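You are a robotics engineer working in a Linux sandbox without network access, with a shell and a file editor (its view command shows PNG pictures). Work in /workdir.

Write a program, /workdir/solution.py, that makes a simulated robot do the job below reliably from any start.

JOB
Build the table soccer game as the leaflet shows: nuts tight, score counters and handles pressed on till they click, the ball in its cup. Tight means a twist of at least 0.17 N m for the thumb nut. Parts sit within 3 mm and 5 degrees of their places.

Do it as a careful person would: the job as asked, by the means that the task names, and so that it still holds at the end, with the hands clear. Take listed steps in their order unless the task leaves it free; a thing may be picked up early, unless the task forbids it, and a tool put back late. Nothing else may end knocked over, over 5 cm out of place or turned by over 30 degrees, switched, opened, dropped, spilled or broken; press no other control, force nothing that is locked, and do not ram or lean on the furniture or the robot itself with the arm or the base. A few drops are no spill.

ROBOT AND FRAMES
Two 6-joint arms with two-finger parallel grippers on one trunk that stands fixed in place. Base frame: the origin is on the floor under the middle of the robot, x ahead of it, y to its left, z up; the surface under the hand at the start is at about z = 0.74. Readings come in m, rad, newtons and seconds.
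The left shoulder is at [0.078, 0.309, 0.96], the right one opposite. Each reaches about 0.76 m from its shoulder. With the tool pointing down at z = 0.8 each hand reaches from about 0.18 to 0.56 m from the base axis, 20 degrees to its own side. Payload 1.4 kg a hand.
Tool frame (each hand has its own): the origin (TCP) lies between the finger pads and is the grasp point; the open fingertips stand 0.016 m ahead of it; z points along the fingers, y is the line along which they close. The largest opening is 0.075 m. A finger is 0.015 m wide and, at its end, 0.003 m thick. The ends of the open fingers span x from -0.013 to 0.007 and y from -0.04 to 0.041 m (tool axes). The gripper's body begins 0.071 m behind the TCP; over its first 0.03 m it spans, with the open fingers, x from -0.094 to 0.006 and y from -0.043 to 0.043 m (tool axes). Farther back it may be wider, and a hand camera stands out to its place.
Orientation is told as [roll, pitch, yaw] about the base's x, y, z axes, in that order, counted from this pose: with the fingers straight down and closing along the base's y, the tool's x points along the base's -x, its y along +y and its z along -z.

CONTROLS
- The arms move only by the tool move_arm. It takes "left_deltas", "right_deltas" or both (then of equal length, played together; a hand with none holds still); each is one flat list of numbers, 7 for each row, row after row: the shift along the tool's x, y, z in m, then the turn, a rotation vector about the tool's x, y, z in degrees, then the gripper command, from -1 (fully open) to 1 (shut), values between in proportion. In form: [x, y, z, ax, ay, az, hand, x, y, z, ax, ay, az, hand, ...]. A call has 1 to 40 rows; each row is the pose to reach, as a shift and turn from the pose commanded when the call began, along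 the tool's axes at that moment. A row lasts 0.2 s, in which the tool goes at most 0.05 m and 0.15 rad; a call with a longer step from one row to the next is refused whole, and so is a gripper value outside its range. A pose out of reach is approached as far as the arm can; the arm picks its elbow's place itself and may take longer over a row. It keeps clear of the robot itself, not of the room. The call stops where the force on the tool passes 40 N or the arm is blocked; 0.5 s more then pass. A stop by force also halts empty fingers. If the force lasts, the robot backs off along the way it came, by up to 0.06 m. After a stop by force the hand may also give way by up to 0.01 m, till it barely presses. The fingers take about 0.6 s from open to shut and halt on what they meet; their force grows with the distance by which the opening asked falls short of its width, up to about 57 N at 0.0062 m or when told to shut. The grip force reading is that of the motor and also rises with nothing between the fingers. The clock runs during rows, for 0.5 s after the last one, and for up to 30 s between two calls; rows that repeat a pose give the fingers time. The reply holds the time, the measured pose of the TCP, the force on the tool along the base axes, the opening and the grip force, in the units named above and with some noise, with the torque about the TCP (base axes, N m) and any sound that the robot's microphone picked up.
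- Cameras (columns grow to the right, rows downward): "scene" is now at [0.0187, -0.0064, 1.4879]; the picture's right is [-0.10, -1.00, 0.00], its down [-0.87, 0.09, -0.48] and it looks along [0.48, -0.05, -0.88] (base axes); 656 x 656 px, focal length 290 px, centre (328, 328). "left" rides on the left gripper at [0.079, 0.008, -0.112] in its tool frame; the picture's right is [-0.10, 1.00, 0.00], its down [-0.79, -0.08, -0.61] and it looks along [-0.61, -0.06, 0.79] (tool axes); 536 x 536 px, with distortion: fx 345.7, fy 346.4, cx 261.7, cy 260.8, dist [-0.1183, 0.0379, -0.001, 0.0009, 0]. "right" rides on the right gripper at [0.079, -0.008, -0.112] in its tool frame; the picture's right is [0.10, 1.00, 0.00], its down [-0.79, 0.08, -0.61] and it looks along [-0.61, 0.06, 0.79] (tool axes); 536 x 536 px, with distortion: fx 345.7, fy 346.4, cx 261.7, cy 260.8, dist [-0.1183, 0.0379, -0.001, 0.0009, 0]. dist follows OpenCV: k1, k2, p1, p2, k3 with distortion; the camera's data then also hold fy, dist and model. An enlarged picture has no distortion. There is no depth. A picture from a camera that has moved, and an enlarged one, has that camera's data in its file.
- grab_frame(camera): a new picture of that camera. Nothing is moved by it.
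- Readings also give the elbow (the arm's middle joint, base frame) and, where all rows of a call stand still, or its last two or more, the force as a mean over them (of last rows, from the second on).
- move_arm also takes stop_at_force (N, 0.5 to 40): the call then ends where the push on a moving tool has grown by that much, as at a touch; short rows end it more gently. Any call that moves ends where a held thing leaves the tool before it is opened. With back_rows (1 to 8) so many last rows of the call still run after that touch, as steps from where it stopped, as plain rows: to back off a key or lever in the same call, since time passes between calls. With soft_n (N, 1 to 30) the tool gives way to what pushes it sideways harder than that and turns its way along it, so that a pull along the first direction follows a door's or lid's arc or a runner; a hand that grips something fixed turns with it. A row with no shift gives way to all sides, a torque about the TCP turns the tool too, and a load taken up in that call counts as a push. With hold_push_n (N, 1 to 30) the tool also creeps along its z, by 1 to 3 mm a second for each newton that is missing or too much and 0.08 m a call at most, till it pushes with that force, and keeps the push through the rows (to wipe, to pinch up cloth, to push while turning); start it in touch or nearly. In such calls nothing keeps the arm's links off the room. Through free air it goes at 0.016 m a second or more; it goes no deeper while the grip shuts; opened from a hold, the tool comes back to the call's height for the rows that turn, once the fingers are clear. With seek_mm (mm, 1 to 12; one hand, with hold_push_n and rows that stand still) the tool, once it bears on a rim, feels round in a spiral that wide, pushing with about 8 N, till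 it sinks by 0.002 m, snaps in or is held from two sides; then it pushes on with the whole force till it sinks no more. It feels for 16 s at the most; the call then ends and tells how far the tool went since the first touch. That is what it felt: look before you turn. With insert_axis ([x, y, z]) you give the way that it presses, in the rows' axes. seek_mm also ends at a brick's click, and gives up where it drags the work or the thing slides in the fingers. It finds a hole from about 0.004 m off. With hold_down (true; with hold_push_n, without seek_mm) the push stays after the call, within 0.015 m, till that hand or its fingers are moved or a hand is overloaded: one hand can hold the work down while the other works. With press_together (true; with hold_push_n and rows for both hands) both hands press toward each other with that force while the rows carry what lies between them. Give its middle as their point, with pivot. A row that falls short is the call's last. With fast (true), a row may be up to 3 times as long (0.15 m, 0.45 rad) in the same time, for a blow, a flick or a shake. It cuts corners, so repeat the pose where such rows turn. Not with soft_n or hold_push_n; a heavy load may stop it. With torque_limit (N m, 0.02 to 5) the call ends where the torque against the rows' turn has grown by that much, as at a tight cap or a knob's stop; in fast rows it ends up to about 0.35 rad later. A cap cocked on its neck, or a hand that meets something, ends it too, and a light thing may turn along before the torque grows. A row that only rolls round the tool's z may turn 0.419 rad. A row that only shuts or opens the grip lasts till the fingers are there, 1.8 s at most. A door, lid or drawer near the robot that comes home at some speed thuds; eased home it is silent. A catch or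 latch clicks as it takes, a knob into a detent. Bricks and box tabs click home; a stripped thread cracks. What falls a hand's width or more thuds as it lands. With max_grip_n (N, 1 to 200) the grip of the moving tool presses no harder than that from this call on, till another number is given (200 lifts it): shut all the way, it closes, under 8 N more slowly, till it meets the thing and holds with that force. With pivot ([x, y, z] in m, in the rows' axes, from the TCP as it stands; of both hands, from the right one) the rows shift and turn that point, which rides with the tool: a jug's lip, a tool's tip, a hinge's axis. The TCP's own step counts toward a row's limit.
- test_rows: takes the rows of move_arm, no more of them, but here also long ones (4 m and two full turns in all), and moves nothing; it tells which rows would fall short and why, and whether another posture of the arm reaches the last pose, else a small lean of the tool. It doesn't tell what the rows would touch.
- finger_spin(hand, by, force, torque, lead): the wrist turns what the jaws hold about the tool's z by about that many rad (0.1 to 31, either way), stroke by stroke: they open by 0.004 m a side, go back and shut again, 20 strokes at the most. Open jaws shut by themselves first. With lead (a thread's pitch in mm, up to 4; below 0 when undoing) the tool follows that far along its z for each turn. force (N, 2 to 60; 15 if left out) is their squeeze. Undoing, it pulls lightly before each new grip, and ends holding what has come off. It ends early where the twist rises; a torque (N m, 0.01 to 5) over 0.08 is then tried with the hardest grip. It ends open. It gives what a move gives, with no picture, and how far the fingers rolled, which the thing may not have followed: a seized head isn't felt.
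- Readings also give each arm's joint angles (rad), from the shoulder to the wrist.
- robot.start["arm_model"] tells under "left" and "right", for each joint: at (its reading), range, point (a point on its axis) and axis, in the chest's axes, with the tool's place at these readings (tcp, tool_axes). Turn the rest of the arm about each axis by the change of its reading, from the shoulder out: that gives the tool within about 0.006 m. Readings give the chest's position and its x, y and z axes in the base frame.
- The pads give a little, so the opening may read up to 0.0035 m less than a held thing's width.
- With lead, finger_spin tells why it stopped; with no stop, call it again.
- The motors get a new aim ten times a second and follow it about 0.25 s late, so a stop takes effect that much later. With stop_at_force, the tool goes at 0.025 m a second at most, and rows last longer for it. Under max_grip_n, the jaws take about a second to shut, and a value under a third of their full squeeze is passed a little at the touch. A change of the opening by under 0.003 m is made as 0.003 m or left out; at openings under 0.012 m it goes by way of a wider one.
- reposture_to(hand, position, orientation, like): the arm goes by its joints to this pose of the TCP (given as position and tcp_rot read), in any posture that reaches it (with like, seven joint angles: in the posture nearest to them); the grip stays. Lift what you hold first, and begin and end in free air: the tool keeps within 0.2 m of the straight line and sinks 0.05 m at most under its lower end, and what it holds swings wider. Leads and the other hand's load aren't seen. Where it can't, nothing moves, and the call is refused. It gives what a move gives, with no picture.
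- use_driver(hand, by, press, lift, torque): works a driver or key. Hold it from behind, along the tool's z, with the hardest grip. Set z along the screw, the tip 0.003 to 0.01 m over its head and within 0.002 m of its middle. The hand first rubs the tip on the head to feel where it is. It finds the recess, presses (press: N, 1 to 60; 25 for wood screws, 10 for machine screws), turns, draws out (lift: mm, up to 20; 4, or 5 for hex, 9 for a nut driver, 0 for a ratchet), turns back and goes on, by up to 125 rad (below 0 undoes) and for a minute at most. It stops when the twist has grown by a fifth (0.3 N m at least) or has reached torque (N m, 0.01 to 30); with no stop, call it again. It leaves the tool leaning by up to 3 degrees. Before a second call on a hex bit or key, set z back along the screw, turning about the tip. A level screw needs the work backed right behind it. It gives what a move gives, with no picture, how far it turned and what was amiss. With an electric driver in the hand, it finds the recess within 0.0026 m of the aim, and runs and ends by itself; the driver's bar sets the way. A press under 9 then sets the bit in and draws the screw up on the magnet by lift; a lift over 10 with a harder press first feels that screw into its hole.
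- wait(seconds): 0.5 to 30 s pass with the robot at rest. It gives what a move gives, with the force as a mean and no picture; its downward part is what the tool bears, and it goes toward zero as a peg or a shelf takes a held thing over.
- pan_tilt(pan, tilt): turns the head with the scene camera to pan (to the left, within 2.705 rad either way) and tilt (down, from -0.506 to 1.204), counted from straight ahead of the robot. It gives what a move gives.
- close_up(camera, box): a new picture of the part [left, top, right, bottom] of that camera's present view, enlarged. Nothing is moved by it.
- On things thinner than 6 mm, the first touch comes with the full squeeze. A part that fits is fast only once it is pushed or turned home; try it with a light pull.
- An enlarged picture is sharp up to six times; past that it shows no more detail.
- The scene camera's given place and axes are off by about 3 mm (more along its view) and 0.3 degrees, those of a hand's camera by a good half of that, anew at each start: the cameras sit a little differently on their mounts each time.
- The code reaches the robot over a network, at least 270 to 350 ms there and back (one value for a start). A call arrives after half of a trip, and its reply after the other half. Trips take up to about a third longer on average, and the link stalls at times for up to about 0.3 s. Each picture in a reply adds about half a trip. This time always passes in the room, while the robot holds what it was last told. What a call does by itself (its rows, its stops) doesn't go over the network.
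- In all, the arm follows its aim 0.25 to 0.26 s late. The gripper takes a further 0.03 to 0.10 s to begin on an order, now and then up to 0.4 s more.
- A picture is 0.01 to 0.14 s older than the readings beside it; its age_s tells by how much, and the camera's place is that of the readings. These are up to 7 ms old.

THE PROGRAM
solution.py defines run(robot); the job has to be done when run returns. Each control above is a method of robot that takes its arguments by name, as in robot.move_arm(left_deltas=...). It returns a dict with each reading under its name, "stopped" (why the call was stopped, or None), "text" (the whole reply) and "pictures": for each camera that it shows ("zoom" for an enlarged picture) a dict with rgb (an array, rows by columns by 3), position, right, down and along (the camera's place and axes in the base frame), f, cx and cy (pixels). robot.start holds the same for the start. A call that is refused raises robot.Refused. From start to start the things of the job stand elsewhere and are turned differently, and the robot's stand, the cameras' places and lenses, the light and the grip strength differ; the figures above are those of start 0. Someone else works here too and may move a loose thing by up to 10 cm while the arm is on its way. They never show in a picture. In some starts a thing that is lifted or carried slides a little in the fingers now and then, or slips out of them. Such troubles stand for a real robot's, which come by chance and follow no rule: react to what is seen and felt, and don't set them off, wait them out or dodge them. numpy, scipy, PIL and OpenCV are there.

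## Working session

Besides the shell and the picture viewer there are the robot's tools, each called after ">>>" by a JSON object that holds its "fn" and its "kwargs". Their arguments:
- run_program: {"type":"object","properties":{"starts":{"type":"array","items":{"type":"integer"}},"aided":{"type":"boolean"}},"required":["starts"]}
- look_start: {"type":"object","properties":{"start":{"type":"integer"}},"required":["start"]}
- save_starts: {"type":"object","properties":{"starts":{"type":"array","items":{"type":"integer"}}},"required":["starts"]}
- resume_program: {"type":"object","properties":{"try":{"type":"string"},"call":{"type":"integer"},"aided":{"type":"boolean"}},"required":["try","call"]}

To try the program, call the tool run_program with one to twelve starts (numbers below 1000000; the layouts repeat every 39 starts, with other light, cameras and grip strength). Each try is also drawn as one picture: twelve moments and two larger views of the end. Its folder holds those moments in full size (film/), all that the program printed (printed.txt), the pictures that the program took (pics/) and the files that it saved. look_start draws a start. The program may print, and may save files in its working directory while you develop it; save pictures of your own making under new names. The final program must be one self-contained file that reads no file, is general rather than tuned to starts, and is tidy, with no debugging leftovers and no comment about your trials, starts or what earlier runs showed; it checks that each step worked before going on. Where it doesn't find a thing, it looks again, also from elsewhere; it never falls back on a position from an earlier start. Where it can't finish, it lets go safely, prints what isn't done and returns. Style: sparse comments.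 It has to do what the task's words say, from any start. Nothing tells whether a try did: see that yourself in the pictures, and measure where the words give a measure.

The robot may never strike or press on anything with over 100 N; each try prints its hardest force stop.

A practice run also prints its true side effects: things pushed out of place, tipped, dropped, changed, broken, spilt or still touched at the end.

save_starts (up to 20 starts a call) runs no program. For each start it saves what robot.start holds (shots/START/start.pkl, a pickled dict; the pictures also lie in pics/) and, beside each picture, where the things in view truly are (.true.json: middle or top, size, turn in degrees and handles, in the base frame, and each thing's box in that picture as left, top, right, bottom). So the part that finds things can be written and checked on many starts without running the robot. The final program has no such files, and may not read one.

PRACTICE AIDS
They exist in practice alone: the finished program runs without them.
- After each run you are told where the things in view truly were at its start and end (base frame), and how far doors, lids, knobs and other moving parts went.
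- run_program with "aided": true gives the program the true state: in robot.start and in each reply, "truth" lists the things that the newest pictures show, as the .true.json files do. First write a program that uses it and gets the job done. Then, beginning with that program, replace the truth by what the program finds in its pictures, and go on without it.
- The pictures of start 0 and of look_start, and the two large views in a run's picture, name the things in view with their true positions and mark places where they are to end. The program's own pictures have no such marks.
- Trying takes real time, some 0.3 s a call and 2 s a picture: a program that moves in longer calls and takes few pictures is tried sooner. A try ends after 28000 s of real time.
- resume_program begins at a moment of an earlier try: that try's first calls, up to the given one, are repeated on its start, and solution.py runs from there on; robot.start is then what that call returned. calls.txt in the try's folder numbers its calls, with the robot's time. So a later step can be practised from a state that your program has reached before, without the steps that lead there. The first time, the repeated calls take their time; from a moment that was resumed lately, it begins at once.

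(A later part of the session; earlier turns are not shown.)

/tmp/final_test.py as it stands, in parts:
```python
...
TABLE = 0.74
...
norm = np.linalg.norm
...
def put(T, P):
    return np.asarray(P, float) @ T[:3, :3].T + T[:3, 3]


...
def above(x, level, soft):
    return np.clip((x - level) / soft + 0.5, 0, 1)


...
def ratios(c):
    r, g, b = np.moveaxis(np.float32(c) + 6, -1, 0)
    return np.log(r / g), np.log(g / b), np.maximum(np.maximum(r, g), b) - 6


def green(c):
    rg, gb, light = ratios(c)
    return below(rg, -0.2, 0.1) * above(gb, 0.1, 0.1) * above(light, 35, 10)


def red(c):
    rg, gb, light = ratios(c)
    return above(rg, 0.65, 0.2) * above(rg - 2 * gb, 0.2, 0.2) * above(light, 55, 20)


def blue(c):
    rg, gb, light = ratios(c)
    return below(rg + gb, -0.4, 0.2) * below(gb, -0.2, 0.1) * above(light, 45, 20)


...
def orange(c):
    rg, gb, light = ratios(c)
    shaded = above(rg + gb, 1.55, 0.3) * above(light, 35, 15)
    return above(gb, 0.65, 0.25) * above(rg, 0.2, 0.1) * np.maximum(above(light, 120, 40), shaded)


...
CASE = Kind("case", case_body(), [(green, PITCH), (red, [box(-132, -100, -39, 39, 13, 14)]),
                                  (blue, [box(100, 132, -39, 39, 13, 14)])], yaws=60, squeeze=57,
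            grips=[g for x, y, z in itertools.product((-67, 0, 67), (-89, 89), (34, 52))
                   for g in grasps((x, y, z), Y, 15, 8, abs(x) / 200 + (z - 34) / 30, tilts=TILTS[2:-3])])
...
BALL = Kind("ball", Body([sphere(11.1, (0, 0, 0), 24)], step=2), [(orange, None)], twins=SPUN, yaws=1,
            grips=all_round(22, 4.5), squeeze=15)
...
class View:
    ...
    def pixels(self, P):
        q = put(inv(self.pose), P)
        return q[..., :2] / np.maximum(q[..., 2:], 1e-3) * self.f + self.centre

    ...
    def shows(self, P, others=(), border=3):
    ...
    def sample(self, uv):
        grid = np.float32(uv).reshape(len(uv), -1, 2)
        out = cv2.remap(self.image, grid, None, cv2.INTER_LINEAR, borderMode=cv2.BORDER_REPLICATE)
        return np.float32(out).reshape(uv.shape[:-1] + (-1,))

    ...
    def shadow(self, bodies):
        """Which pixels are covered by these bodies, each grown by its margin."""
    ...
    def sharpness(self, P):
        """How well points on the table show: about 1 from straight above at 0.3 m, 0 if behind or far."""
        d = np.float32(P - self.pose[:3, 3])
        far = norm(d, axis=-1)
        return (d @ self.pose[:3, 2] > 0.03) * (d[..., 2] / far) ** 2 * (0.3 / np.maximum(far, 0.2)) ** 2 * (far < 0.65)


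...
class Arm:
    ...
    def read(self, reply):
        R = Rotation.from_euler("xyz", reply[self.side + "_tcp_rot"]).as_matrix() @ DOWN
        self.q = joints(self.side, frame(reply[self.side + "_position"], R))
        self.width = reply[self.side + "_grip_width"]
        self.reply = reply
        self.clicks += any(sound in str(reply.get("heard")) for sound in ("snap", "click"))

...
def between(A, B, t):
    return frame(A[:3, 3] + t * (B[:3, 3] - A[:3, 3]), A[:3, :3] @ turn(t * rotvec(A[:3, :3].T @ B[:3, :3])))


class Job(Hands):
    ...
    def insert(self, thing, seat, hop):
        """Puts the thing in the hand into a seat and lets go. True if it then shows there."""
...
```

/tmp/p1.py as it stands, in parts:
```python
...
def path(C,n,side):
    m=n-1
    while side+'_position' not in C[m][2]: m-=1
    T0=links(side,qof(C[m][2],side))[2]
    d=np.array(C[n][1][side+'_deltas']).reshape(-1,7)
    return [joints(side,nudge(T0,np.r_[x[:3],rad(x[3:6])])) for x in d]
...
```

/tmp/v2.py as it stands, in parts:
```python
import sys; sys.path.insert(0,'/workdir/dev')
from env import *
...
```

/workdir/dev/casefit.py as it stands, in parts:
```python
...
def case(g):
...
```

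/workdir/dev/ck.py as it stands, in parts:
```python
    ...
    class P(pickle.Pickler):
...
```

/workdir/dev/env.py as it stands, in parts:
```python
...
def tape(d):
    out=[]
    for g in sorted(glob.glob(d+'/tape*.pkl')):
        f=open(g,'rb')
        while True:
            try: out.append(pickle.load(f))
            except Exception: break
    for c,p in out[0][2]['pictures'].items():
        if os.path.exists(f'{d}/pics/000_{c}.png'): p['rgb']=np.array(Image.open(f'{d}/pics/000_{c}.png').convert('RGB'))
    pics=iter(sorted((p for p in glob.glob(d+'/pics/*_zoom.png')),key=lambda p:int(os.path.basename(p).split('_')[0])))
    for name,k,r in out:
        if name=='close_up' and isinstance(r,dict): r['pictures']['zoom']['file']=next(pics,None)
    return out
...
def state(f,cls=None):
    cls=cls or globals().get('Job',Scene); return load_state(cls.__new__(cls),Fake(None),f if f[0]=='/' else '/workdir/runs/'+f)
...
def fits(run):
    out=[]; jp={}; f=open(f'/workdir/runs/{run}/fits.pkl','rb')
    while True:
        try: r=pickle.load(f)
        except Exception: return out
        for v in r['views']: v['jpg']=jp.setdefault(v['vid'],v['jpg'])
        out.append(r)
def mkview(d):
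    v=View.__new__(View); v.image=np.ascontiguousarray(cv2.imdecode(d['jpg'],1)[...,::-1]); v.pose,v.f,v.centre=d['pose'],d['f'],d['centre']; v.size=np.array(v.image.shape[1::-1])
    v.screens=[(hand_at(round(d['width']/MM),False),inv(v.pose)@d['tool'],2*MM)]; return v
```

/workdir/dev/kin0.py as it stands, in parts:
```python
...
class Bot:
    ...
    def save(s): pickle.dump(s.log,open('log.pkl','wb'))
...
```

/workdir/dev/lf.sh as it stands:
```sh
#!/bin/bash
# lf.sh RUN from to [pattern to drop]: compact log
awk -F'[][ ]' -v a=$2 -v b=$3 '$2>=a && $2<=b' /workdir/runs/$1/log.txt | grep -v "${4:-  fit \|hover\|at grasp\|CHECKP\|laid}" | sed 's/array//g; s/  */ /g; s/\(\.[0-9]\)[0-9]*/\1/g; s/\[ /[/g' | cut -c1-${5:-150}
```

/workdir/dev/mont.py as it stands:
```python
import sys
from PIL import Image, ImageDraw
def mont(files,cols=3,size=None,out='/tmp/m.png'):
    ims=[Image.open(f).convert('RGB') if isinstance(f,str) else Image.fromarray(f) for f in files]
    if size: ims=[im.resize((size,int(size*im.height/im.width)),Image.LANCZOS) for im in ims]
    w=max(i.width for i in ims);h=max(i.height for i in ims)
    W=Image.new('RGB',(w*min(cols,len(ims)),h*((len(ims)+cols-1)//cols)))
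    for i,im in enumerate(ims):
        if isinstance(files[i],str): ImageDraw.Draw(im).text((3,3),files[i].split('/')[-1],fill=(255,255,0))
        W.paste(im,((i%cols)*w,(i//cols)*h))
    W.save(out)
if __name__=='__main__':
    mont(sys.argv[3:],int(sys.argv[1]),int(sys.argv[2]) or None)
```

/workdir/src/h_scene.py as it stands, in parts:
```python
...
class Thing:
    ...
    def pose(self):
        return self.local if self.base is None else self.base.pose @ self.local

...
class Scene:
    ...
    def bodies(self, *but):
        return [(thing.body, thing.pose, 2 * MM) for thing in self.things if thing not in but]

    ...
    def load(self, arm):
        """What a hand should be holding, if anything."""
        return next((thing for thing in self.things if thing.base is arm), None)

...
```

```bash
cd /workdir; cat /tmp/v2.py; cat > /tmp/ba.py <<'E'
import sys; sys.path.insert(0,'/workdir/dev')
from env import *
rows=[]; data={}
for d in sorted(glob.glob('/workdir/runs/04[1248]_start*')):
    S=state(sorted(glob.glob(d+'/state*.pkl'))[0]); n=os.path.basename(d)
    b=[t.pose[:3,3] for t in S.things if t.kind is BALL]
    known={'048_start44':(0.4944,-0.333),'042_start2':(0.392,-0.475),'048_start61':(.188,-.317)}
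    if n in known: b=[np.r_[known[n],TABLE+.011]]
    if not b: print('none',n); continue
    p=b[0]; pics=sorted(glob.glob(d+'/pics/*_zoom.png'),key=lambda p:int(os.path.basename(p).split('_')[0]))
    vs=sorted([(float(v.sharpness(p)),i) for i,v in enumerate(S.album) if v.shows(p[None],S.bodies(*[t for t in S.things if t.kind is not CASE]),12)[0]])[::-1][:2]
    if len(vs)<2: vs=vs*2
    t=[]; data[n]=[]
    for _,i in vs:
        v=S.album[i]; uv=v.pixels(p); r=v.f*0.011/norm(v.pose[:3,3]-p)
        raw=np.array(Image.open(pics[i]).convert('RGB'))
        c=lambda im: cv2.resize(cv2.getRectSubPix(im,(int(4*r),)*2,tuple(map(float,uv))),(64,64),interpolation=cv2.INTER_LINEAR)
        L=c(v.image); t+=[c(raw),L,np.uint8(np.dstack([orange(L)]*3)*255)]; data[n].append((c(raw),L))
    im=np.hstack(t).copy(); cv2.putText(im,n[1:3]+'_'+n[9:],(2,10),0,.4,(0,0,0)); rows.append(im)
pickle.dump(data,open('/tmp/balls.pkl','wb'))
while len(rows)%4: rows.append(rows[0]*0)
Image.fromarray(np.vstack([np.hstack(rows[i:i+4]) for i in range(0,len(rows),4)])).save('/tmp/m.png')
E
OMP_NUM_THREADS=1 python3 /tmp/ba.py
```

```text
import sys; sys.path.insert(0,'/workdir/dev')
from env import *
run=sys.argv[1]; a,b=int(sys.argv[2]),int(sys.argv[3]); kind=sys.argv[4]; F=[r for r in fits(run) if a<=r['n']<=b]; ims=[]
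for n in sorted({r['n'] for r in F}):
    rs=[r for r in F if r['n']==n and kind in r['kind']]
    if rs:
        r=max(rs,key=lambda r:r['score']); v=mkview(r['views'][0]); items=[(KINDS[r['kind']].body,r['pose'])]+[(CASE.body,q['pose']) for q in F if q['n']==n and q['kind']=='case' and kind!='case'][-1:]
        im=draw(v,items,1); cv2.putText(im,f"{n} {r['score']:.2f}",(5,30),0,1,(255,255,0),2); ims.append(im)
mont(ims[:int(sys.argv[5])],4,350)
none 041_start16
none 041_start8
```

View /tmp/m.png

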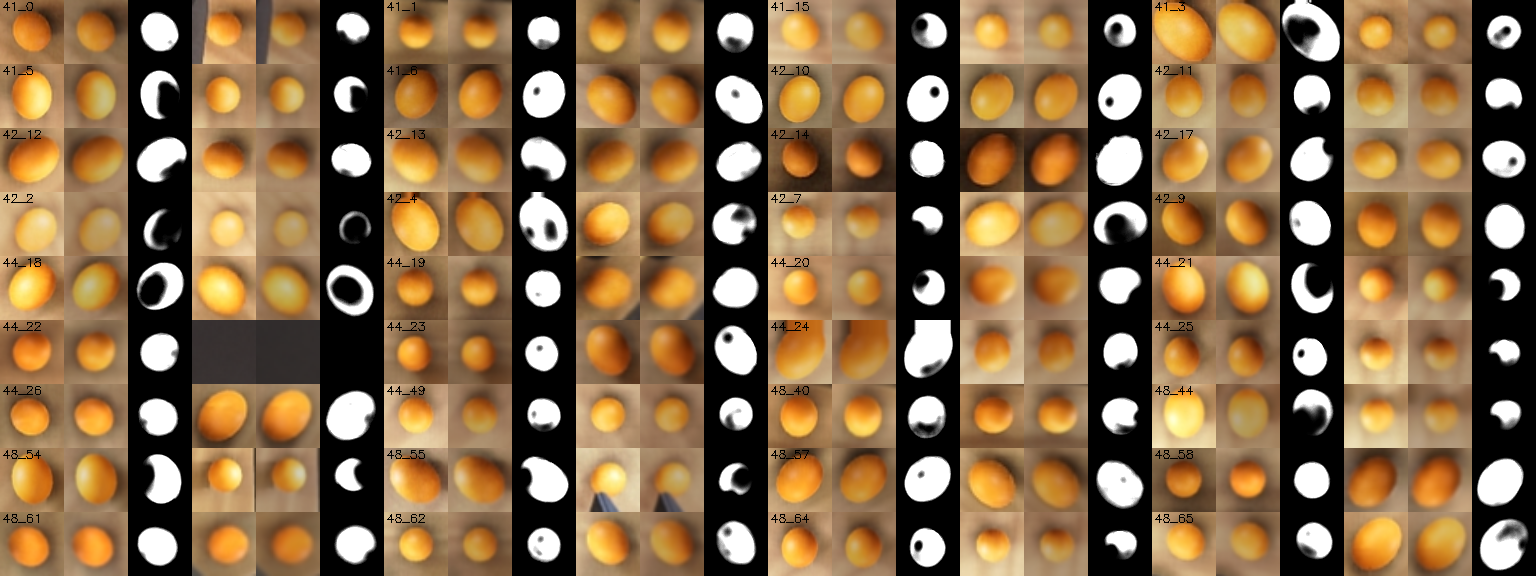

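```bash
cd /workdir; cat > /tmp/bb.py <<'E'
import sys; sys.path.insert(0,'/workdir/dev')
from env import *
D=pickle.load(open('/tmp/balls.pkl','rb')); y,x=np.mgrid[:64,:64]; r=np.hypot(x-31.5,y-31.5)
A=np.concatenate([L[r<11] for n,v in D.items() for _,L in v if orange(L)[r<16].mean()>.03]); B=np.concatenate([L[r>29] for n,v in D.items() for _,L in v if n not in('041_start3','044_start24')])
ims=[]
for f,rng in ((lambda a,b,l:(b,a),[[0,1.8],[-.1,.9]]),(lambda a,b,l:(b,l),[[0,1.8],[40,260]])):
    h=[np.histogram2d(*f(*ratios(P)),bins=(90,100),range=rng)[0] for P in (B,A)]
    im=cv2.resize(np.uint8(np.clip(np.dstack([np.log1p(h[0])*60,np.log1p(h[1])*70,h[0]*0])[::-1],0,255)),None,fx=6,fy=6,interpolation=0)
    for g in np.arange(0,1.8,.2): im[539-int(g*300),::4]=120; cv2.putText(im,'%.1f'%g,(2,535-int(g*300)),0,.4,(255,255,255))
    for t in np.linspace(*rng[1],11)[:-1]: X_=int((t-rng[1][0])/(rng[1][1]-rng[1][0])*600); im[::4,X_]=120; cv2.putText(im,'%.2g'%t if t<2 else '%d'%t,(X_,15),0,.4,(255,255,255))
    ims.append(im)
Image.fromarray(np.hstack(ims)).save('/tmp/m.png')
E
OMP_NUM_THREADS=1 python3 /tmp/bb.py
```

```text
(no output)
```

View /tmp/m.png

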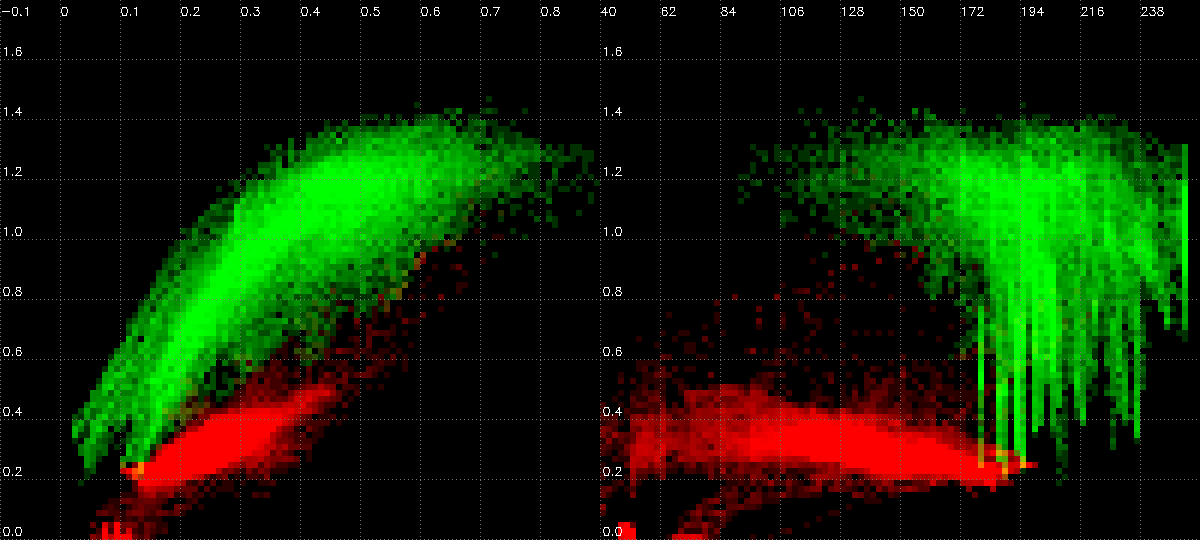

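```bash
cd /workdir; python3 - <<'E'
import sys; sys.path.insert(0,'/tmp'); from ed import *
between('c_tints','def orange(c):','def glare','''def orange(c):
    rg, gb, light = ratios(c)
    shaded = above(rg + gb, 1.55, 0.3) * above(light, 35, 15)
    sunlit = above(gb - rg, 0.26, 0.12) * above(rg, 0.03, 0.06) * above(light, 168, 16)
    return np.maximum(above(gb, 0.65, 0.25) * above(rg, 0.2, 0.1) * np.maximum(above(light, 120, 40), shaded), sunlit)


''')
E
cat > /tmp/bc.py <<'E'
import sys; sys.path.insert(0,'/workdir/dev')
from env import *
ims=[]
for d in sorted(glob.glob('/workdir/runs/048_start*'))+['/workdir/runs/042_start2','/workdir/runs/044_start21']:
    S=state(sorted(glob.glob(d+'/state*.pkl'))[0])
    for v in sorted([v for v in S.album if v.arm.side=='right'],key=lambda v:-(orange(v.image)*v.shadow(S.bodies(*S.things[1:]))).sum())[:2]:
        im=v.image.copy(); m=orange(im)>.5; im[m]=(255,0,255); im=cv2.resize(im,(300,300)); cv2.putText(im,d[-2:],(2,290),0,.7,(255,255,0)); ims.append(im)
Image.fromarray(np.vstack([np.hstack(ims[i:i+6]) for i in range(0,len(ims),6)])).save('/tmp/m.png')
E
OMP_NUM_THREADS=1 python3 /tmp/bc.py
```

```text
(no output)
```

View /tmp/m.png

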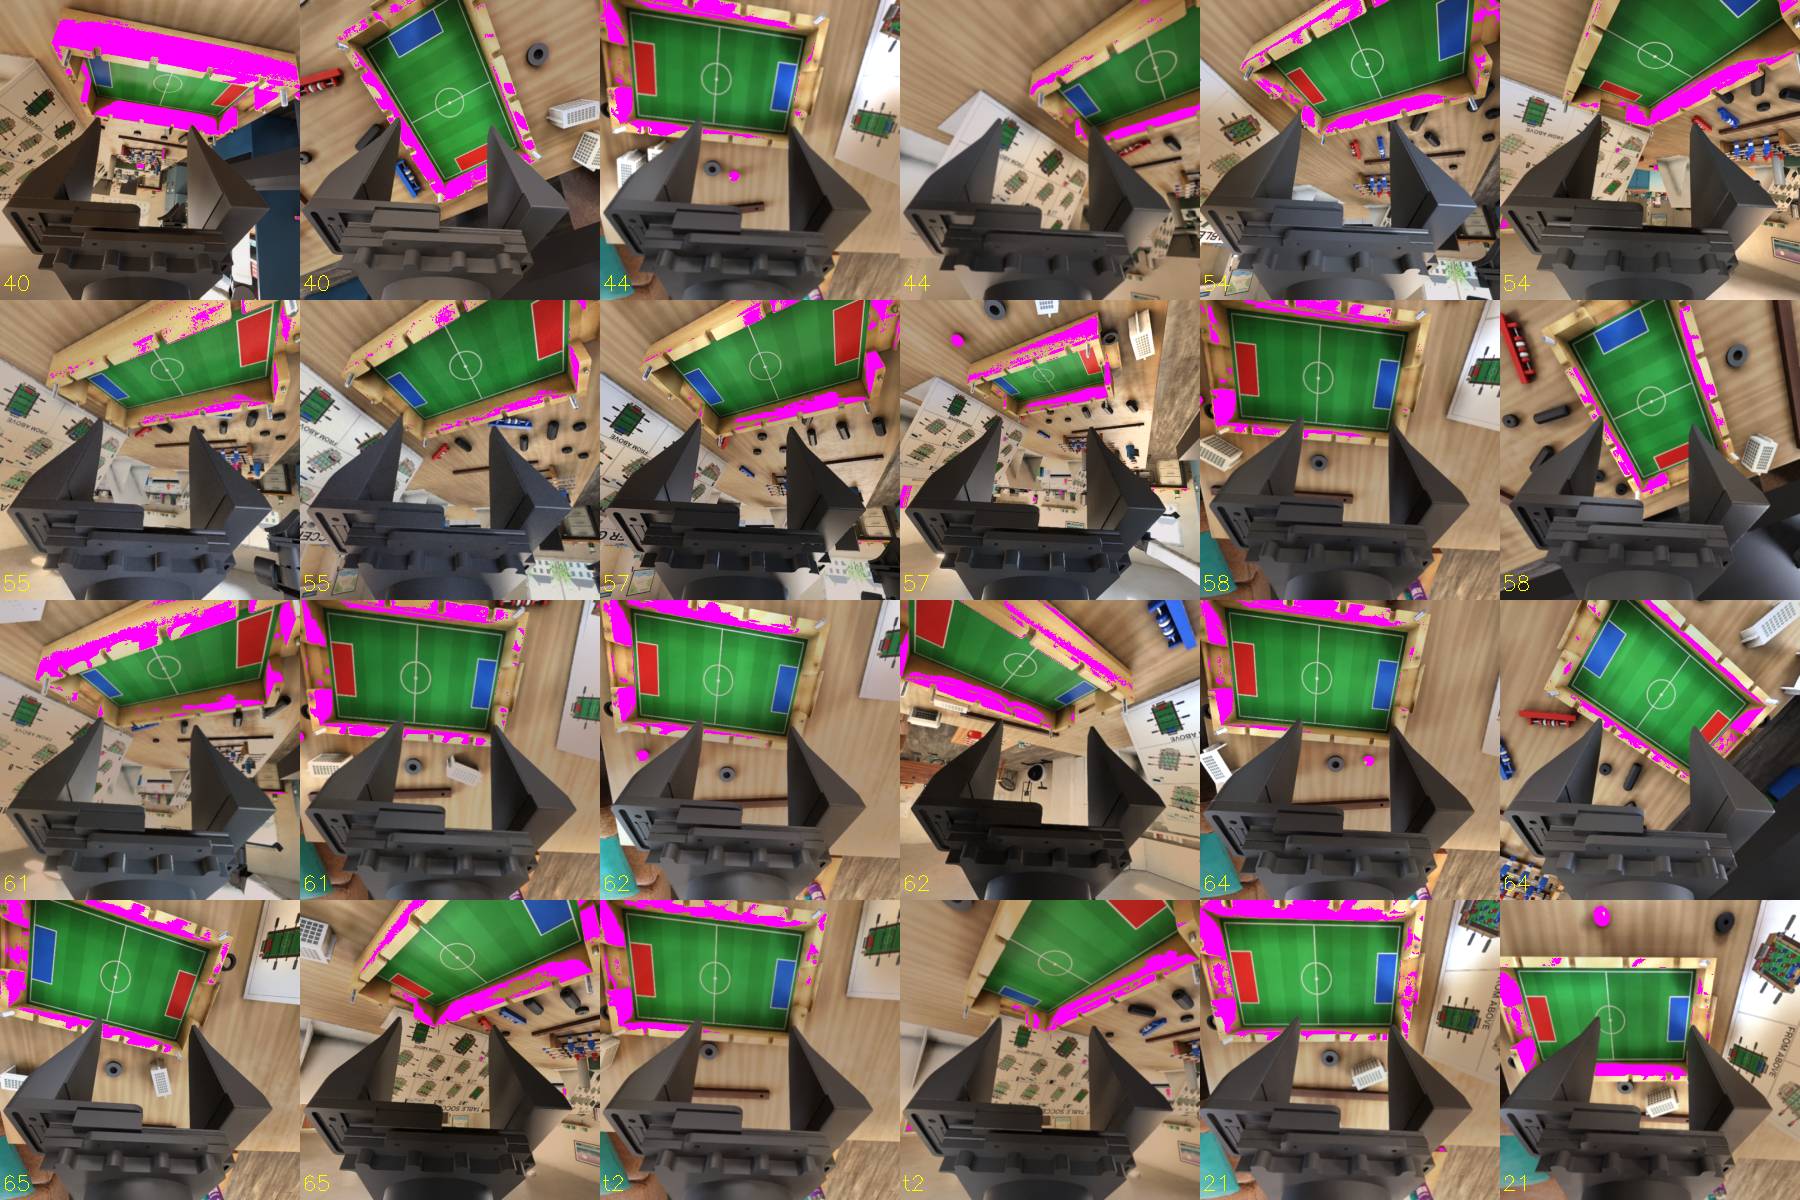

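```bash
cd /workdir; python3 - <<'E'
s=open('/tmp/bb.py').read()
s=s.replace("ims=[]\n","""ims=[]; C=[]
for d in sorted(glob.glob('/workdir/runs/04[48]_start*')):
    S=state(sorted(glob.glob(d+'/state*.pkl'))[0])
    for v in S.album[:8]:
        m=v.shadow([(CASE.body,S.case.pose,0)])&v.open; P=v.image[m][::60]; C.append(P[(green(P)<.1)&(red(P)<.1)&(blue(P)<.1)])
B=np.concatenate(C)
""").replace("np.log1p(h[0])*60","np.log1p(h[0])*45")
open('/tmp/bd.py','w').write(s)
E
OMP_NUM_THREADS=1 python3 /tmp/bd.py; n=$(grep -a "stand ball" runs/048_start58/log.txt | head -1 | cut -d' ' -f1 | tr -d '['); dev/lf.sh 048_start58 $n 2222 "fit case\|hover\|at grasp" 150 | head -70
```

```text
[1868 4096s] fit blue defense rod [-0.1 -1.6 -0.0 -0.4 6.3 0.0] 0.7 = 0.6 1 171
[1868 4096s] fit blue defense rod [-0.1 -1.4 -0.1 -1.7 6.6 -0.0] 0.7 = 0.6 1 174
[1868 4096s] seated blue defense rod [-0.1 -1.6 -0.0 -0.4 6.3 0.0] 0.7
[1868 4096s] DONE handle of the blue defense rod
[1868 4096s] CHECKPOINT 1868
[1868 4096s] stand ball 0.3 [460. -30.] 12 [21.1 0. ]
[1868 4096s] route case 1 hops 2.9 right 52 checks [460. -30.] tilts 15.0 15.0
[1878 4125s] width 15.2 15.0 [1.8 0.4 1.1 0.1 0.5 0.1]
[1899 4158s] case off [1.9 -0.1 0. 0. 0. 0.3]
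[1899 4158s] route ball 2 hops 4.6 right 9642 checks [250. 120.] tilts 0.0 0.0
[1901 4169s] fit ball [-0.0 -0.0 -0.0 -0.0 0.0 0. ] 0.9 = 0.9 1 35
[1905 4176s] fit ball [1.0 -0.2 0.0 -0.0 -0.0 -0. ] 0.9 = 0.8 1 32
[1909 4186s] width 21.1 22.0 [1.3 0.8 1.0 0.1 0.4 0. ]
[1912 4198s] fit ball [-0.1 -0.0 -0.3 0.2 0.2 0.0] 0.9 = 0.9 1 18
[1913 4200s] laid [-1.0 1.1 0.3 0.3 0.0 -0.1]
[1916 4205s] route ball 1 hops 2.4 left 1696 checks [316.4 -131.0] tilts 0.0 0.0
[1919 4216s] fit ball [-0.7 -0.6 -0.0 0.0 0.0 0. ] 0.9 = 0.9 1 36
[1923 4223s] fit ball [0.0 -1.8 -0.2 0.0 -0.0 0. ] 0.9 = 0.8 1 32
[1926 4232s] width 21.1 22.0 [-0.8 0.1 0.5 0.0 0.1 -0.1]
[1930 4247s] fit ball [-2.0 -1.0 0.5 -0. -0.1 0. ] 0.8 = 0.7 1 25
[1933 4252s] fit ball [-1.4 -1.2 0.6 0.0 -0.0 -0.0] 0.8 = 0.7 1 15
[1933 4252s] peck 0 sunk -5.9 track [0.4 0.7 2.4] off [1.9 2. 5.8 -0.1 0.4 -0.3]
[1936 4257s] fit ball [-1.6 -1.1 0.6 0. -0.0 -0.0] 0.8 = 0.7 0.8 14
[1936 4257s] peck 0 sunk -3.1 track [0.2 -0.0 0.2] off [2.3 1.5 3.1 -0.1 -0.2 0.1]
[1939 4261s] fit ball [-1.6 -1.1 0.6 0.0 -0.0 -0.0] 0.8 = 0.7 0.8 14
[1939 4261s] peck 0 sunk -2.8 track [-0.1 -0.3 -0.0] off [2.1 1.5 2.8 -0.1 0.0 -0.0]
[1942 4266s] fit ball [-1.6 -1.1 0.6 0.0 -0.0 -0.0] 0.7 = 0.7 0.7 14
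[1942 4266s] peck 2 sunk -1.6 track [-0.0 -1.7 1.6] off [1.6 0.0 1.6 -0.4 -0.0 0.0]
[1945 4271s] fit ball [-1.6 -1.1 0.6 -0. -0.0 -0.0] 0.8 = 0.7 0.8 14
[1945 4271s] peck 2 sunk -2.7 track [-0.4 -0.2 2.5] off [2.1 1.5 2.6 -0.3 0.1 -0.1 ]
[1948 4276s] fit ball [-1.7 -1.1 0.6 0.0 -0.0 -0.0] 0.8 = 0.7 0.8 14
[1948 4276s] peck 2 sunk -2.5 track [-0.0 -0.1 2.7] off [2.0 1.4 2.5 -0.3 0.1 0.2]
[1951 4281s] fit ball [-1.6 -1.1 0.6 0. -0.0 -0.0] 0.8 = 0.7 0.9 14
[1951 4281s] peck 2 sunk -2.6 track [-0.1 -2.0 2.4] off [2. -0.6 2.5 -0.7 0.0 -0.0]
[1954 4286s] fit ball [-1.7 -1.1 0.6 0.0 -0.0 -0.0] 0.7 = 0.8 0.7 14
[1954 4286s] peck 2 sunk -2.8 track [0.7 0.4 2.6] off [2.0 2.1 2.8 -0.4 0.1 -0.0]
[1957 4291s] fit ball [-1.6 -1.1 0.6 0. -0.0 -0.0] 0.7 = 0.7 0.8 14
[1957 4291s] peck 2 sunk -2.3 track [-1.0 -1.7 2.3] off [1.9 1.2 2.3 -0.5 0.1 -0.2 ]
[1960 4296s] fit ball [-1.6 -1.1 0.6 0.0 -0.0 -0.0] 0.8 = 0.7 0.9 14
[1960 4296s] peck 2 sunk -2.5 track [0.7 -0.9 2.4 ] off [1.9 -0.7 2.4 -0.7 0.1 0.1]
[1963 4301s] fit ball [-1.7 -1.1 0.6 0.0 -0.0 -0.0] 0.8 = 0.7 0.8 14
[1963 4301s] peck 2 sunk -3.2 track [-0.5 -0.2 3.0] off [1.6 3.6 3.1 -0.5 -0.0 -0.2]
[1966 4306s] fit ball [-1.7 -1.1 0.6 0.0 -0.0 -0.0] 0.8 = 0.7 0.9 14
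[1966 4306s] peck 2 sunk -3.9 track [-1.6 -2.0 4.2] off [1.9 -0.6 3.8 -1.0 0.5 -0.1]
[1969 4311s] fit ball [-1.6 -1.1 0.6 0.0 -0.0 -0.0] 0.7 = 0.7 0.7 14
[1969 4311s] peck 2 sunk -1.8 track [1.2 -0.1 1.9] off [1.6 0.5 1.8 -0.7 -0.0 0.1]
[1972 4316s] fit ball [-1.7 -1.1 0.6 0.0 -0.0 -0.0] 0.8 = 0.7 0.8 14
[1972 4316s] peck 2 sunk -3.4 track [-1.5 -0.7 3.3] off [2.5 3.7 3.4 -0.7 0.3 -0.0]
[1975 4321s] fit ball [-1.6 -1.1 0.6 0. -0.0 -0.0] 0.8 = 0.7 0.8 14
[1975 4321s] peck 2 sunk -2.8 track [-0.6 -0.0 2.9] off [1.9 -0.8 2.7 -0.7 0.4 0.1]
[1978 4326s] fit ball [-1.7 -1.1 0.6 0.0 -0.0 -0.0] 0.7 = 0.8 0.7 14
[1978 4326s] peck 2 sunk -2.9 track [0.6 -0.4 2.5] off [0.9 2.9 2.9 -0.6 0.2 -0.1]
[1981 4331s] fit ball [-1.7 -1.1 0.6 0.0 -0.0 -0.0] 0.8 = 0.8 0.9 14
[1981 4331s] peck 2 sunk -2.9 track [-1.7 -3.6 2.9] off [1.9 -0.9 2.9 -1.2 0.4 -0.0]
[1984 4337s] TROUBLE it did not go in
[1989 4353s] fit ball [-2.0 -0.9 0.6 0.0 -0.1 0.0] 0.9 = 0.8 1 17
[1990 4355s] laid [-0.2 -0.1 0.1 0.0 -0.1 -0.0]
[1995 4365s] route ball 1 hops 3.6 left 3540 checks [317.4 -130.2] tilts 0.0 0.0
[1997 4372s] fit ball [1.3 0.1 -0.1 0.0 0.0 0. ] 1.0 = 1.0 1 38
[2001 4382s] fit ball [-0.3 -1.6 -0.2 0.0 0. 0. ] 1.0 = 0.9 1 38
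[2004 4391s] width 21.1 22.0 [-0.1 -0.5 0.6 0.1 0.2 -0.1]
[2008 4403s] fit ball [-2.6 0.4 0.8 -0.0 -0.0 0.0] 0.9 = 0.8 1 28
[2011 4408s] fit ball [-2.2 0.0 0.9 0.0 -0. -0.0] 0.7 = 0.7 0.7 15
[2011 4408s] peck 0 sunk -3.3 track [-0.6 0.8 -0.3 ] off [2.0 1.7 3.3 0.4 0.3 -0.5 ]
[2014 4412s] fit ball [-2.3 0.1 0.9 0.0 -0.0 0. ] 0.8 = 0.8 0.7 14
[2014 4412s] peck 0 sunk -2.3 track [-0.6 -0.6 -0.2] off [1.5 0.6 2.3 -0.3 -0.0 -0.0]
[2017 4417s] fit ball [-2.3 0.1 0.9 0.0 -0.0 0. ] 0.8 = 0.8 0.8 15
[2017 4417s] peck 2 sunk -4.2 track [-0.5 -2.1 4.3 ] off [0.7 -0.6 4.1 -0.4 0.4 -0.0]
[2020 4422s] fit ball [-2.3 0.1 0.9 0.0 -0.0 0. ] 0.8 = 0.7 0.9 14
[2020 4422s] peck 2 sunk -5.1 track [-0.6 -2.4 5.2 ] off [0.8 -0.3 5.0 -0.3 0.2 -0.4]
```

View /tmp/m.png

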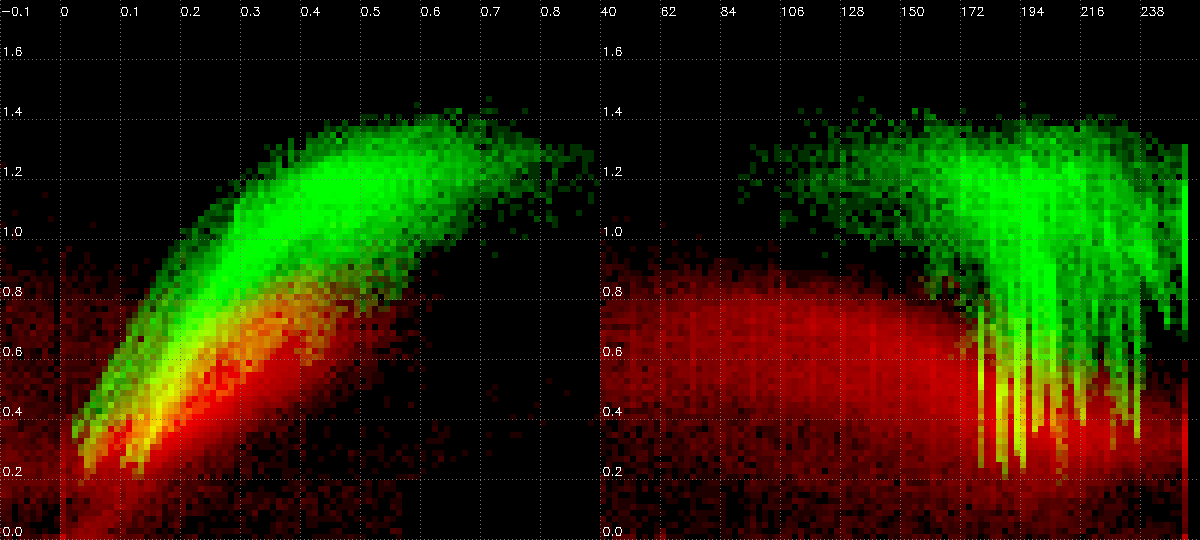

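```bash
cd /workdir; python3 - <<'E'
import sys; sys.path.insert(0,'/tmp'); from ed import *
between('c_tints','def orange(c):','def glare','''def orange(c):
    rg, gb, light = ratios(c)
    sunlit = above(gb - 2 * rg, 0.13, 0.12) * above(rg, 0, 0.06) * above(light, 168, 16)
    return np.maximum(above(gb, 0.82, 0.24) * above(rg, 0.2, 0.1) * above(light, 35, 15), sunlit)


''')
E
for r in 58 54 55 62 64 65 61; do n=$(grep -a "route ball" runs/048_start$r/log.txt | tail -5 | head -1| cut -d' ' -f1 | tr -d '['); echo "== $r"; dev/lf.sh 048_start$r $n 3000 "fit \|hover\|at grasp" 150 | grep "peck\|route ball\|seated ball\|TROUBLE\|slide" | awk '/peck/{printf "%s(%s,%s) ", $6, $(NF-5), $(NF-4); next} {print}' | tail -14 | cut -c1-420; done
cat > /tmp/be.py <<'E'
import sys; sys.path.insert(0,'/workdir/dev')
from env import *
def old(c):
    rg, gb, light = ratios(c)
    shaded = above(rg + gb, 1.55, 0.3) * above(light, 35, 15)
    return above(gb, 0.65, 0.25) * above(rg, 0.2, 0.1) * np.maximum(above(light, 120, 40), shaded)
for d in sorted(glob.glob('/workdir/runs/04[248]_start*')):
    n=os.path.basename(d); out=[]
    for r in fits(n):
        if r['kind']=='ball' and r['score']>.25:
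            v=mkview(r['views'][0]); P=put(r['pose'],BALL.dots); c=v.sample(v.pixels(P))[v.shows(P)]
            if len(c)>20: out.append((old(c).mean(),orange(c).mean()))
    if out: out=np.array(out); print(n,len(out),'min',out.min(0).round(2),'med',np.median(out,0).round(2))
E
OMP_NUM_THREADS=1 python3 /tmp/be.py
```

```text
== 58
[1916 4205s] route ball 1 hops 2.4 left 1696 checks [316.4 -131.0] tilts 0.0 0.0
-5.9([1.9,2.) -3.1([2.3,1.5) -2.8([2.1,1.5) -1.6([1.6,0.0) -2.7(1.5,2.6) -2.5([2.0,1.4) -2.6([2.,-0.6) -2.8([2.0,2.1) -2.3(1.2,2.3) -2.5([1.9,-0.7) -3.2([1.6,3.6) -3.9([1.9,-0.6) -1.8([1.6,0.5) -3.4([2.5,3.7) -2.8([1.9,-0.8) -2.9([0.9,2.9) -2.9([1.9,-0.9) [1984 4337s] TROUBLE it did not go in
[1995 4365s] route ball 1 hops 3.6 left 3540 checks [317.4 -130.2] tilts 0.0 0.0
-3.3(1.7,3.3) -2.3([1.5,0.6) -4.2([0.7,-0.6) -5.1([0.8,-0.3) -3.1([0.5,-0.8) -4.4([0.6,-0.6) -5.1([0.6,-0.6) -5.0([0.6,-0.7) -5.0([0.6,-0.7) -7.0(-0.3,7.0) -6.1([0.6,-0.4) -8.4([0.7,-0.1) -4.3([0.3,-1.0) -6.4([0.4,-0.3) -8.1([0.5,-0.3) -7.6(-0.2,7.5) [2059 4487s] TROUBLE it did not go in
[2071 4525s] route ball 1 hops 4.8 left 9040 checks [317.5 -130.4] tilts 0.0 0.0
-5.7([-0.7,-0.9) -1.6([-0.1,-1.2) -1.7(-1.5,1.7) -2.0([0.3,-2.1) -2.5([-0.6,-0.2) -1.8(-2.0,1.8) -2.6([-0.6,-0.0) -2.7([-0.7,0.) -4.0([-0.7,0.0) -6.6([-0.3,-0.5) -5.1(-0.2,5.0) -2.0([0.6,-2.2) -3.2([-0.7,0.0) -6.6(-0.9,6.5) -6.1([0.9,-3.0) [2133 4646s] TROUBLE it did not go in
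[2167 4729s] route ball 2 hops 5.3 left 13686 checks [325. 285.] tilts 7.0 7.0
[2185 4783s] route ball 1 hops 3.2 left 198 checks [314.7 -157.4] tilts 7.0 7.0
-3.8([-1.8,-1.7) -3.1([-1.8,-1.7) -2.2([-1.4,-1.5) -1.0([-0.1,-0.7) [2210 4839s] slide 1.0 [-0.1 -0.7 1.0 0.0 -0.2 -0.1]
[2215 4844s] seated ball [0.2 -0.0 -0.0 -2.2 2.6 0.7] 0.9
== 54
[1493 3319s] slide -3.6 [1.0 -3.6 -0.8 -0.5 -0.0 0.1]
-5.4([0.6,25.9) 5.1([-0.2,15.4) [1601 3548s] slide 15.4 [-0.2 15.4 -0.9 0.5 0.4 0.2]
[1602 3552s] slide -1.7 [-1.5 -1.6 -0.4 -0.2 0.2 -0.1]
-2.8([-0.0,23.3) 8.6([1.0,11.9) [1753 3891s] slide 11.9 [1.0 11.9 0.0 0.0 -0.0 -0.1]
[1754 3895s] slide -3.2 [-0.0 -3.2 0.0 -0.2 -0.0 0.0]
[1939 4245s] route ball 1 hops 5.4 right 2714 checks [556.6 -162.9] tilts 15.0 15.0
-7.1([-3.0,0.0) -4.3([-2.3,2.3) -5.5([-1.9,2.1) -1.2([-3.3,1.9) -1.1([-3.6,1.5) -0.8(1.1,0.7) -1.7([-3.3,1.3) -3.9([-2.8,1.1) -2.3([-3.0,1.0) -4.4([-3.,0.4) -1.9([-3.6,0.3) -4.4([-2.7,1.0) -4.4([-2.8,0.7) -3.9([-2.7,0.8) -4.1([-3.2,0.8) -6.4([-2.3,0.9) -4.6([-3.0,1.1) [2007 4371s] TROUBLE it did not go in
[2017 4392s] route ball 1 hops 6.6 right 4974 checks [556.0 -162.7] tilts 15.0 15.0
-7.4([-2.3,0.0) -5.2([-2.2,-0.8) -4.4([-2.3,-1.1) 0.1([-2.1,-2.8) -0.1([-1.7,-3.0) -0.8([-1.3,-2.5) 0.7([-1.8,-2.5) 0.2(-2.3,-0.1) -0.8([-0.8,-2.9) -2.2([-1.1,-1.9) -1.7([-2.1,-1.2) -1.9([-1.9,-1.5) -4.9([-1.2,-0.6) -0.5([-2.1,-2.4) -2.4([-1.6,-1.5) -3.7([-0.8,-2.2) -0.6([-1.4,-3.3) [2084 4519s] TROUBLE it did not go in
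[2094 4539s] route ball 1 hops 7.8 right 6828 checks [555.9 -162.5 ] tilts 15.0 15.0
-6.6([-3.2,-2.4) -6.1([-0.8,-2.4) -3.9([0.0,-3.0) -1.5([-0.1,-3.2) -0.5([0.5,-3.5) 1.2([0.8,-4.2) 1.0([0.3,-4.0) -2.2([1.0,-2.6) -1.7([0.8,-2.7) -2.1([0.9,-2.5) -2.3([0.3,-2.5) 0.1([0.6,-3.4) 0.1([1.5,-3.4) -4.1([0.0,-2.2) -6.5([-0.9,-1.9) -4.6([0.3,-1.9) -2.3([0.6,-2.9) [2160 4663s] TROUBLE it did not go in
[2192 4734s] route ball 1 hops 9.4 right 6086 checks [561.1 -146.5] tilts 15.0 15.0
-4.9([-3.1,-1.6) -3.9([-0.5,-1.2) -0.4([0.5,-1.9) [2214 4785s] slide 0.5 [0.5 -1.9 0.4 -0.5 -0.1 -0.2]
[2219 4790s] seated ball [0.3 -0.2 -0.2 -2.6 -1.6 1.3] 0.9
== 55
[2495 5555s] route ball 2 hops 5.4 right 13492 checks [385. 135.] tilts 15.0 15.0
[2512 5610s] route ball 1 hops 2.3 left 76 checks [311.6 -130.7] tilts 0.0 0.0
-1.7([-1.9,-1.1) 1.1([-0.9,-0.2) [2535 5677s] slide -1.1 [-0.9 -0.2 -1.0 -0.0 -0.0 0.3]
[2540 5682s] seated ball [0.2 -0.1 -0.0 0.7 -0.2 1.8] 0.9
== 62
[1748 3709s] route ball 2 hops 4.6 right 9854 checks [250. 120.] tilts 0.0 0.0
[1766 3765s] route ball 1 hops 2.4 left 1646 checks [317.4 -130.6] tilts 0.0 0.0
-5.8([-4.5,-3.5) -2.9([-2.5,-2.5) -2.1([-3.4,-2.5) -2.0([-2.4,-3.4) -1.7([-2.1,-2.7) -2.3([-1.4,-3.2) -1.7(-3.4,1.7) -2.5([-2.8,-2.7) -1.1([-0.5,-1.1) [1808 3863s] slide 1.1 [-0.5 -1.1 1.0 -0.3 -0.2 0.1]
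[1813 3868s] seated ball [-0.0 -0.2 -0.1 -0.6 -0.0 -0.0] 0.9
== 64
[1878 4073s] route ball 2 hops 5.3 right 12408 checks [295. 195.] tilts 15.0 15.0
[1897 4139s] route ball 1 hops 2.4 left 52 checks [315.0 -132.9] tilts 0.0 0.0
-6.5([-1.9,-0.1) -0.1(-0.0,0.0) [1919 4205s] slide 0.1 [0.3 -0.0 0.0 -0.1 0.2 -0.2 ]
[1924 4211s] seated ball [-0.3 0.1 -0.0 -0.2 -1.6 -1.7] 0.9
== 65
[1722 3875s] route ball 2 hops 5.9 right 5902 checks [280. -465.] tilts 7.0 7.0
[1737 3913s] route ball 1 hops 3.0 right 2226 checks [505.8 -131.8] tilts 7.0 7.0
-5.6([-2.8,0.4) -4.1([-0.7,-1.1) -1.2([-0.5,-1.6) [1759 3968s] slide 1.2 [-0.5 -1.6 1.2 -0.4 0.0 0.3]
[1764 3974s] seated ball [0.1 -0.3 -0.0 -0.4 0.0 1.8] 0.9
== 61
-4.8(-0.4,11.7) 5.4([-0.2,0.3) [1557 3556s] slide 1.6 [-0.2 0.3 1.5 -0.1 0.0 0.0]
-6.5(26.9,-0.1) 6.9([0.4,13.5) [1610 3683s] slide 13.6 [0.4 13.5 -0.3 -0.5 0.0 -0.0]
[1611 3687s] slide -0.9 [-1.4 -0.9 -0.2 -0.2 0.2 -0.0]
-4.9([0.7,25.4) 8.0([1.6,12.4) [1693 3858s] slide 12.5 [1.6 12.4 -0.5 -0.1 -0.3 0.1]
[1694 3862s] slide 0.1 [-0.4 0.0 -0.7 -0.1 -0.0 0.1]
-4.3([0.5,24.8) 5.3([1.0,15.1) [1772 4025s] slide 15.2 [1.0 15.1 -0.4 -0.0 0.0 -0.1]
[1773 4028s] slide -0.7 [0.8 -0.7 -0.0 -0.3 0.0 -0.2]
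-4.6([-2.7,25.1) -1.3([-1.3,21.7) -3.1([-1.2,23.6) 7.2([-0.1,13.3) [1960 4465s] slide 13.3 [-0.1 13.3 -0.5 -0.1 -0.0 0.2]
[1961 4469s] slide -3.5 [-0.7 -3.4 -2.9 -0.6 0.2 -0.1 ]
[2051 4654s] route ball 2 hops 4.5 right 9200 checks [250. 90.] tilts 0.0 0.0
[2103 4777s] route ball 2 hops 4.6 right 9530 checks [265. 90.] tilts 7.0 7.0
[2121 4834s] route ball 1 hops 2.4 left 2396 checks [316.1 -129.5] tilts 0.0 0.0
-3.6([-0.8,1.8) -2.0([-2.4,0.6) -1.8([-2.3,-0.7) -1.7([-1.9,0.5) -2.3([-2.8,0.4) -1.5([-1.5,1.7) [2152 4904s] slide 1.4 [-1.5 1.7 1.4 0.4 -0.2 -0.1]
[2157 4910s] seated ball [0.0 0.4 -0.2 0.6 -0.6 1.9] 0.9
042_start11 13 min [0.65 0.6 ] med [0.89 0.78]
042_start12 3 min [0.89 0.85] med [0.93 0.9 ]
042_start14 14 min [0.72 0.64] med [0.91 0.82]
042_start17 49 min [0.31 0.39] med [0.74 0.75]
042_start2 16 min [0.31 0.47] med [0.58 0.59]
042_start4 6 min [0.64 0.65] med [0.94 0.86]
042_start7 13 min [0.59 0.59] med [0.88 0.8 ]
042_start9 18 min [0.61 0.57] med [0.9  0.79]
044_start19 3 min [0.8  0.96] med [0.92 1.  ]
044_start20 12 min [0.72 0.64] med [0.92 0.83]
044_start21 14 min [0.55 0.71] med [0.84 0.83]
044_start23 4 min [0.59 0.76] med [0.85 0.81]
044_start24 49 min [0.49 0.46] med [0.57 0.53]
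044_start49 12 min [0.63 0.62] med [0.9 0.8]
048_start40 3 min [0.38 0.81] med [0.85 0.97]
048_start44 2 min [0.05 0.45] med [0.1  0.68]
048_start54 74 min [0.53 0.56] med [0.73 0.63]
048_start55 10 min [0.47 0.65] med [0.93 0.87]
048_start58 82 min [0.33 0.44] med [0.65 0.58]
048_start61 22 min [0.28 0.37] med [0.59 0.65]
048_start62 17 min [0.57 0.56] med [0.8  0.72]
048_start64 10 min [0.38 0.52] med [0.82 0.83]
048_start65 14 min [0.29 0.37] med [0.75 0.73]
```

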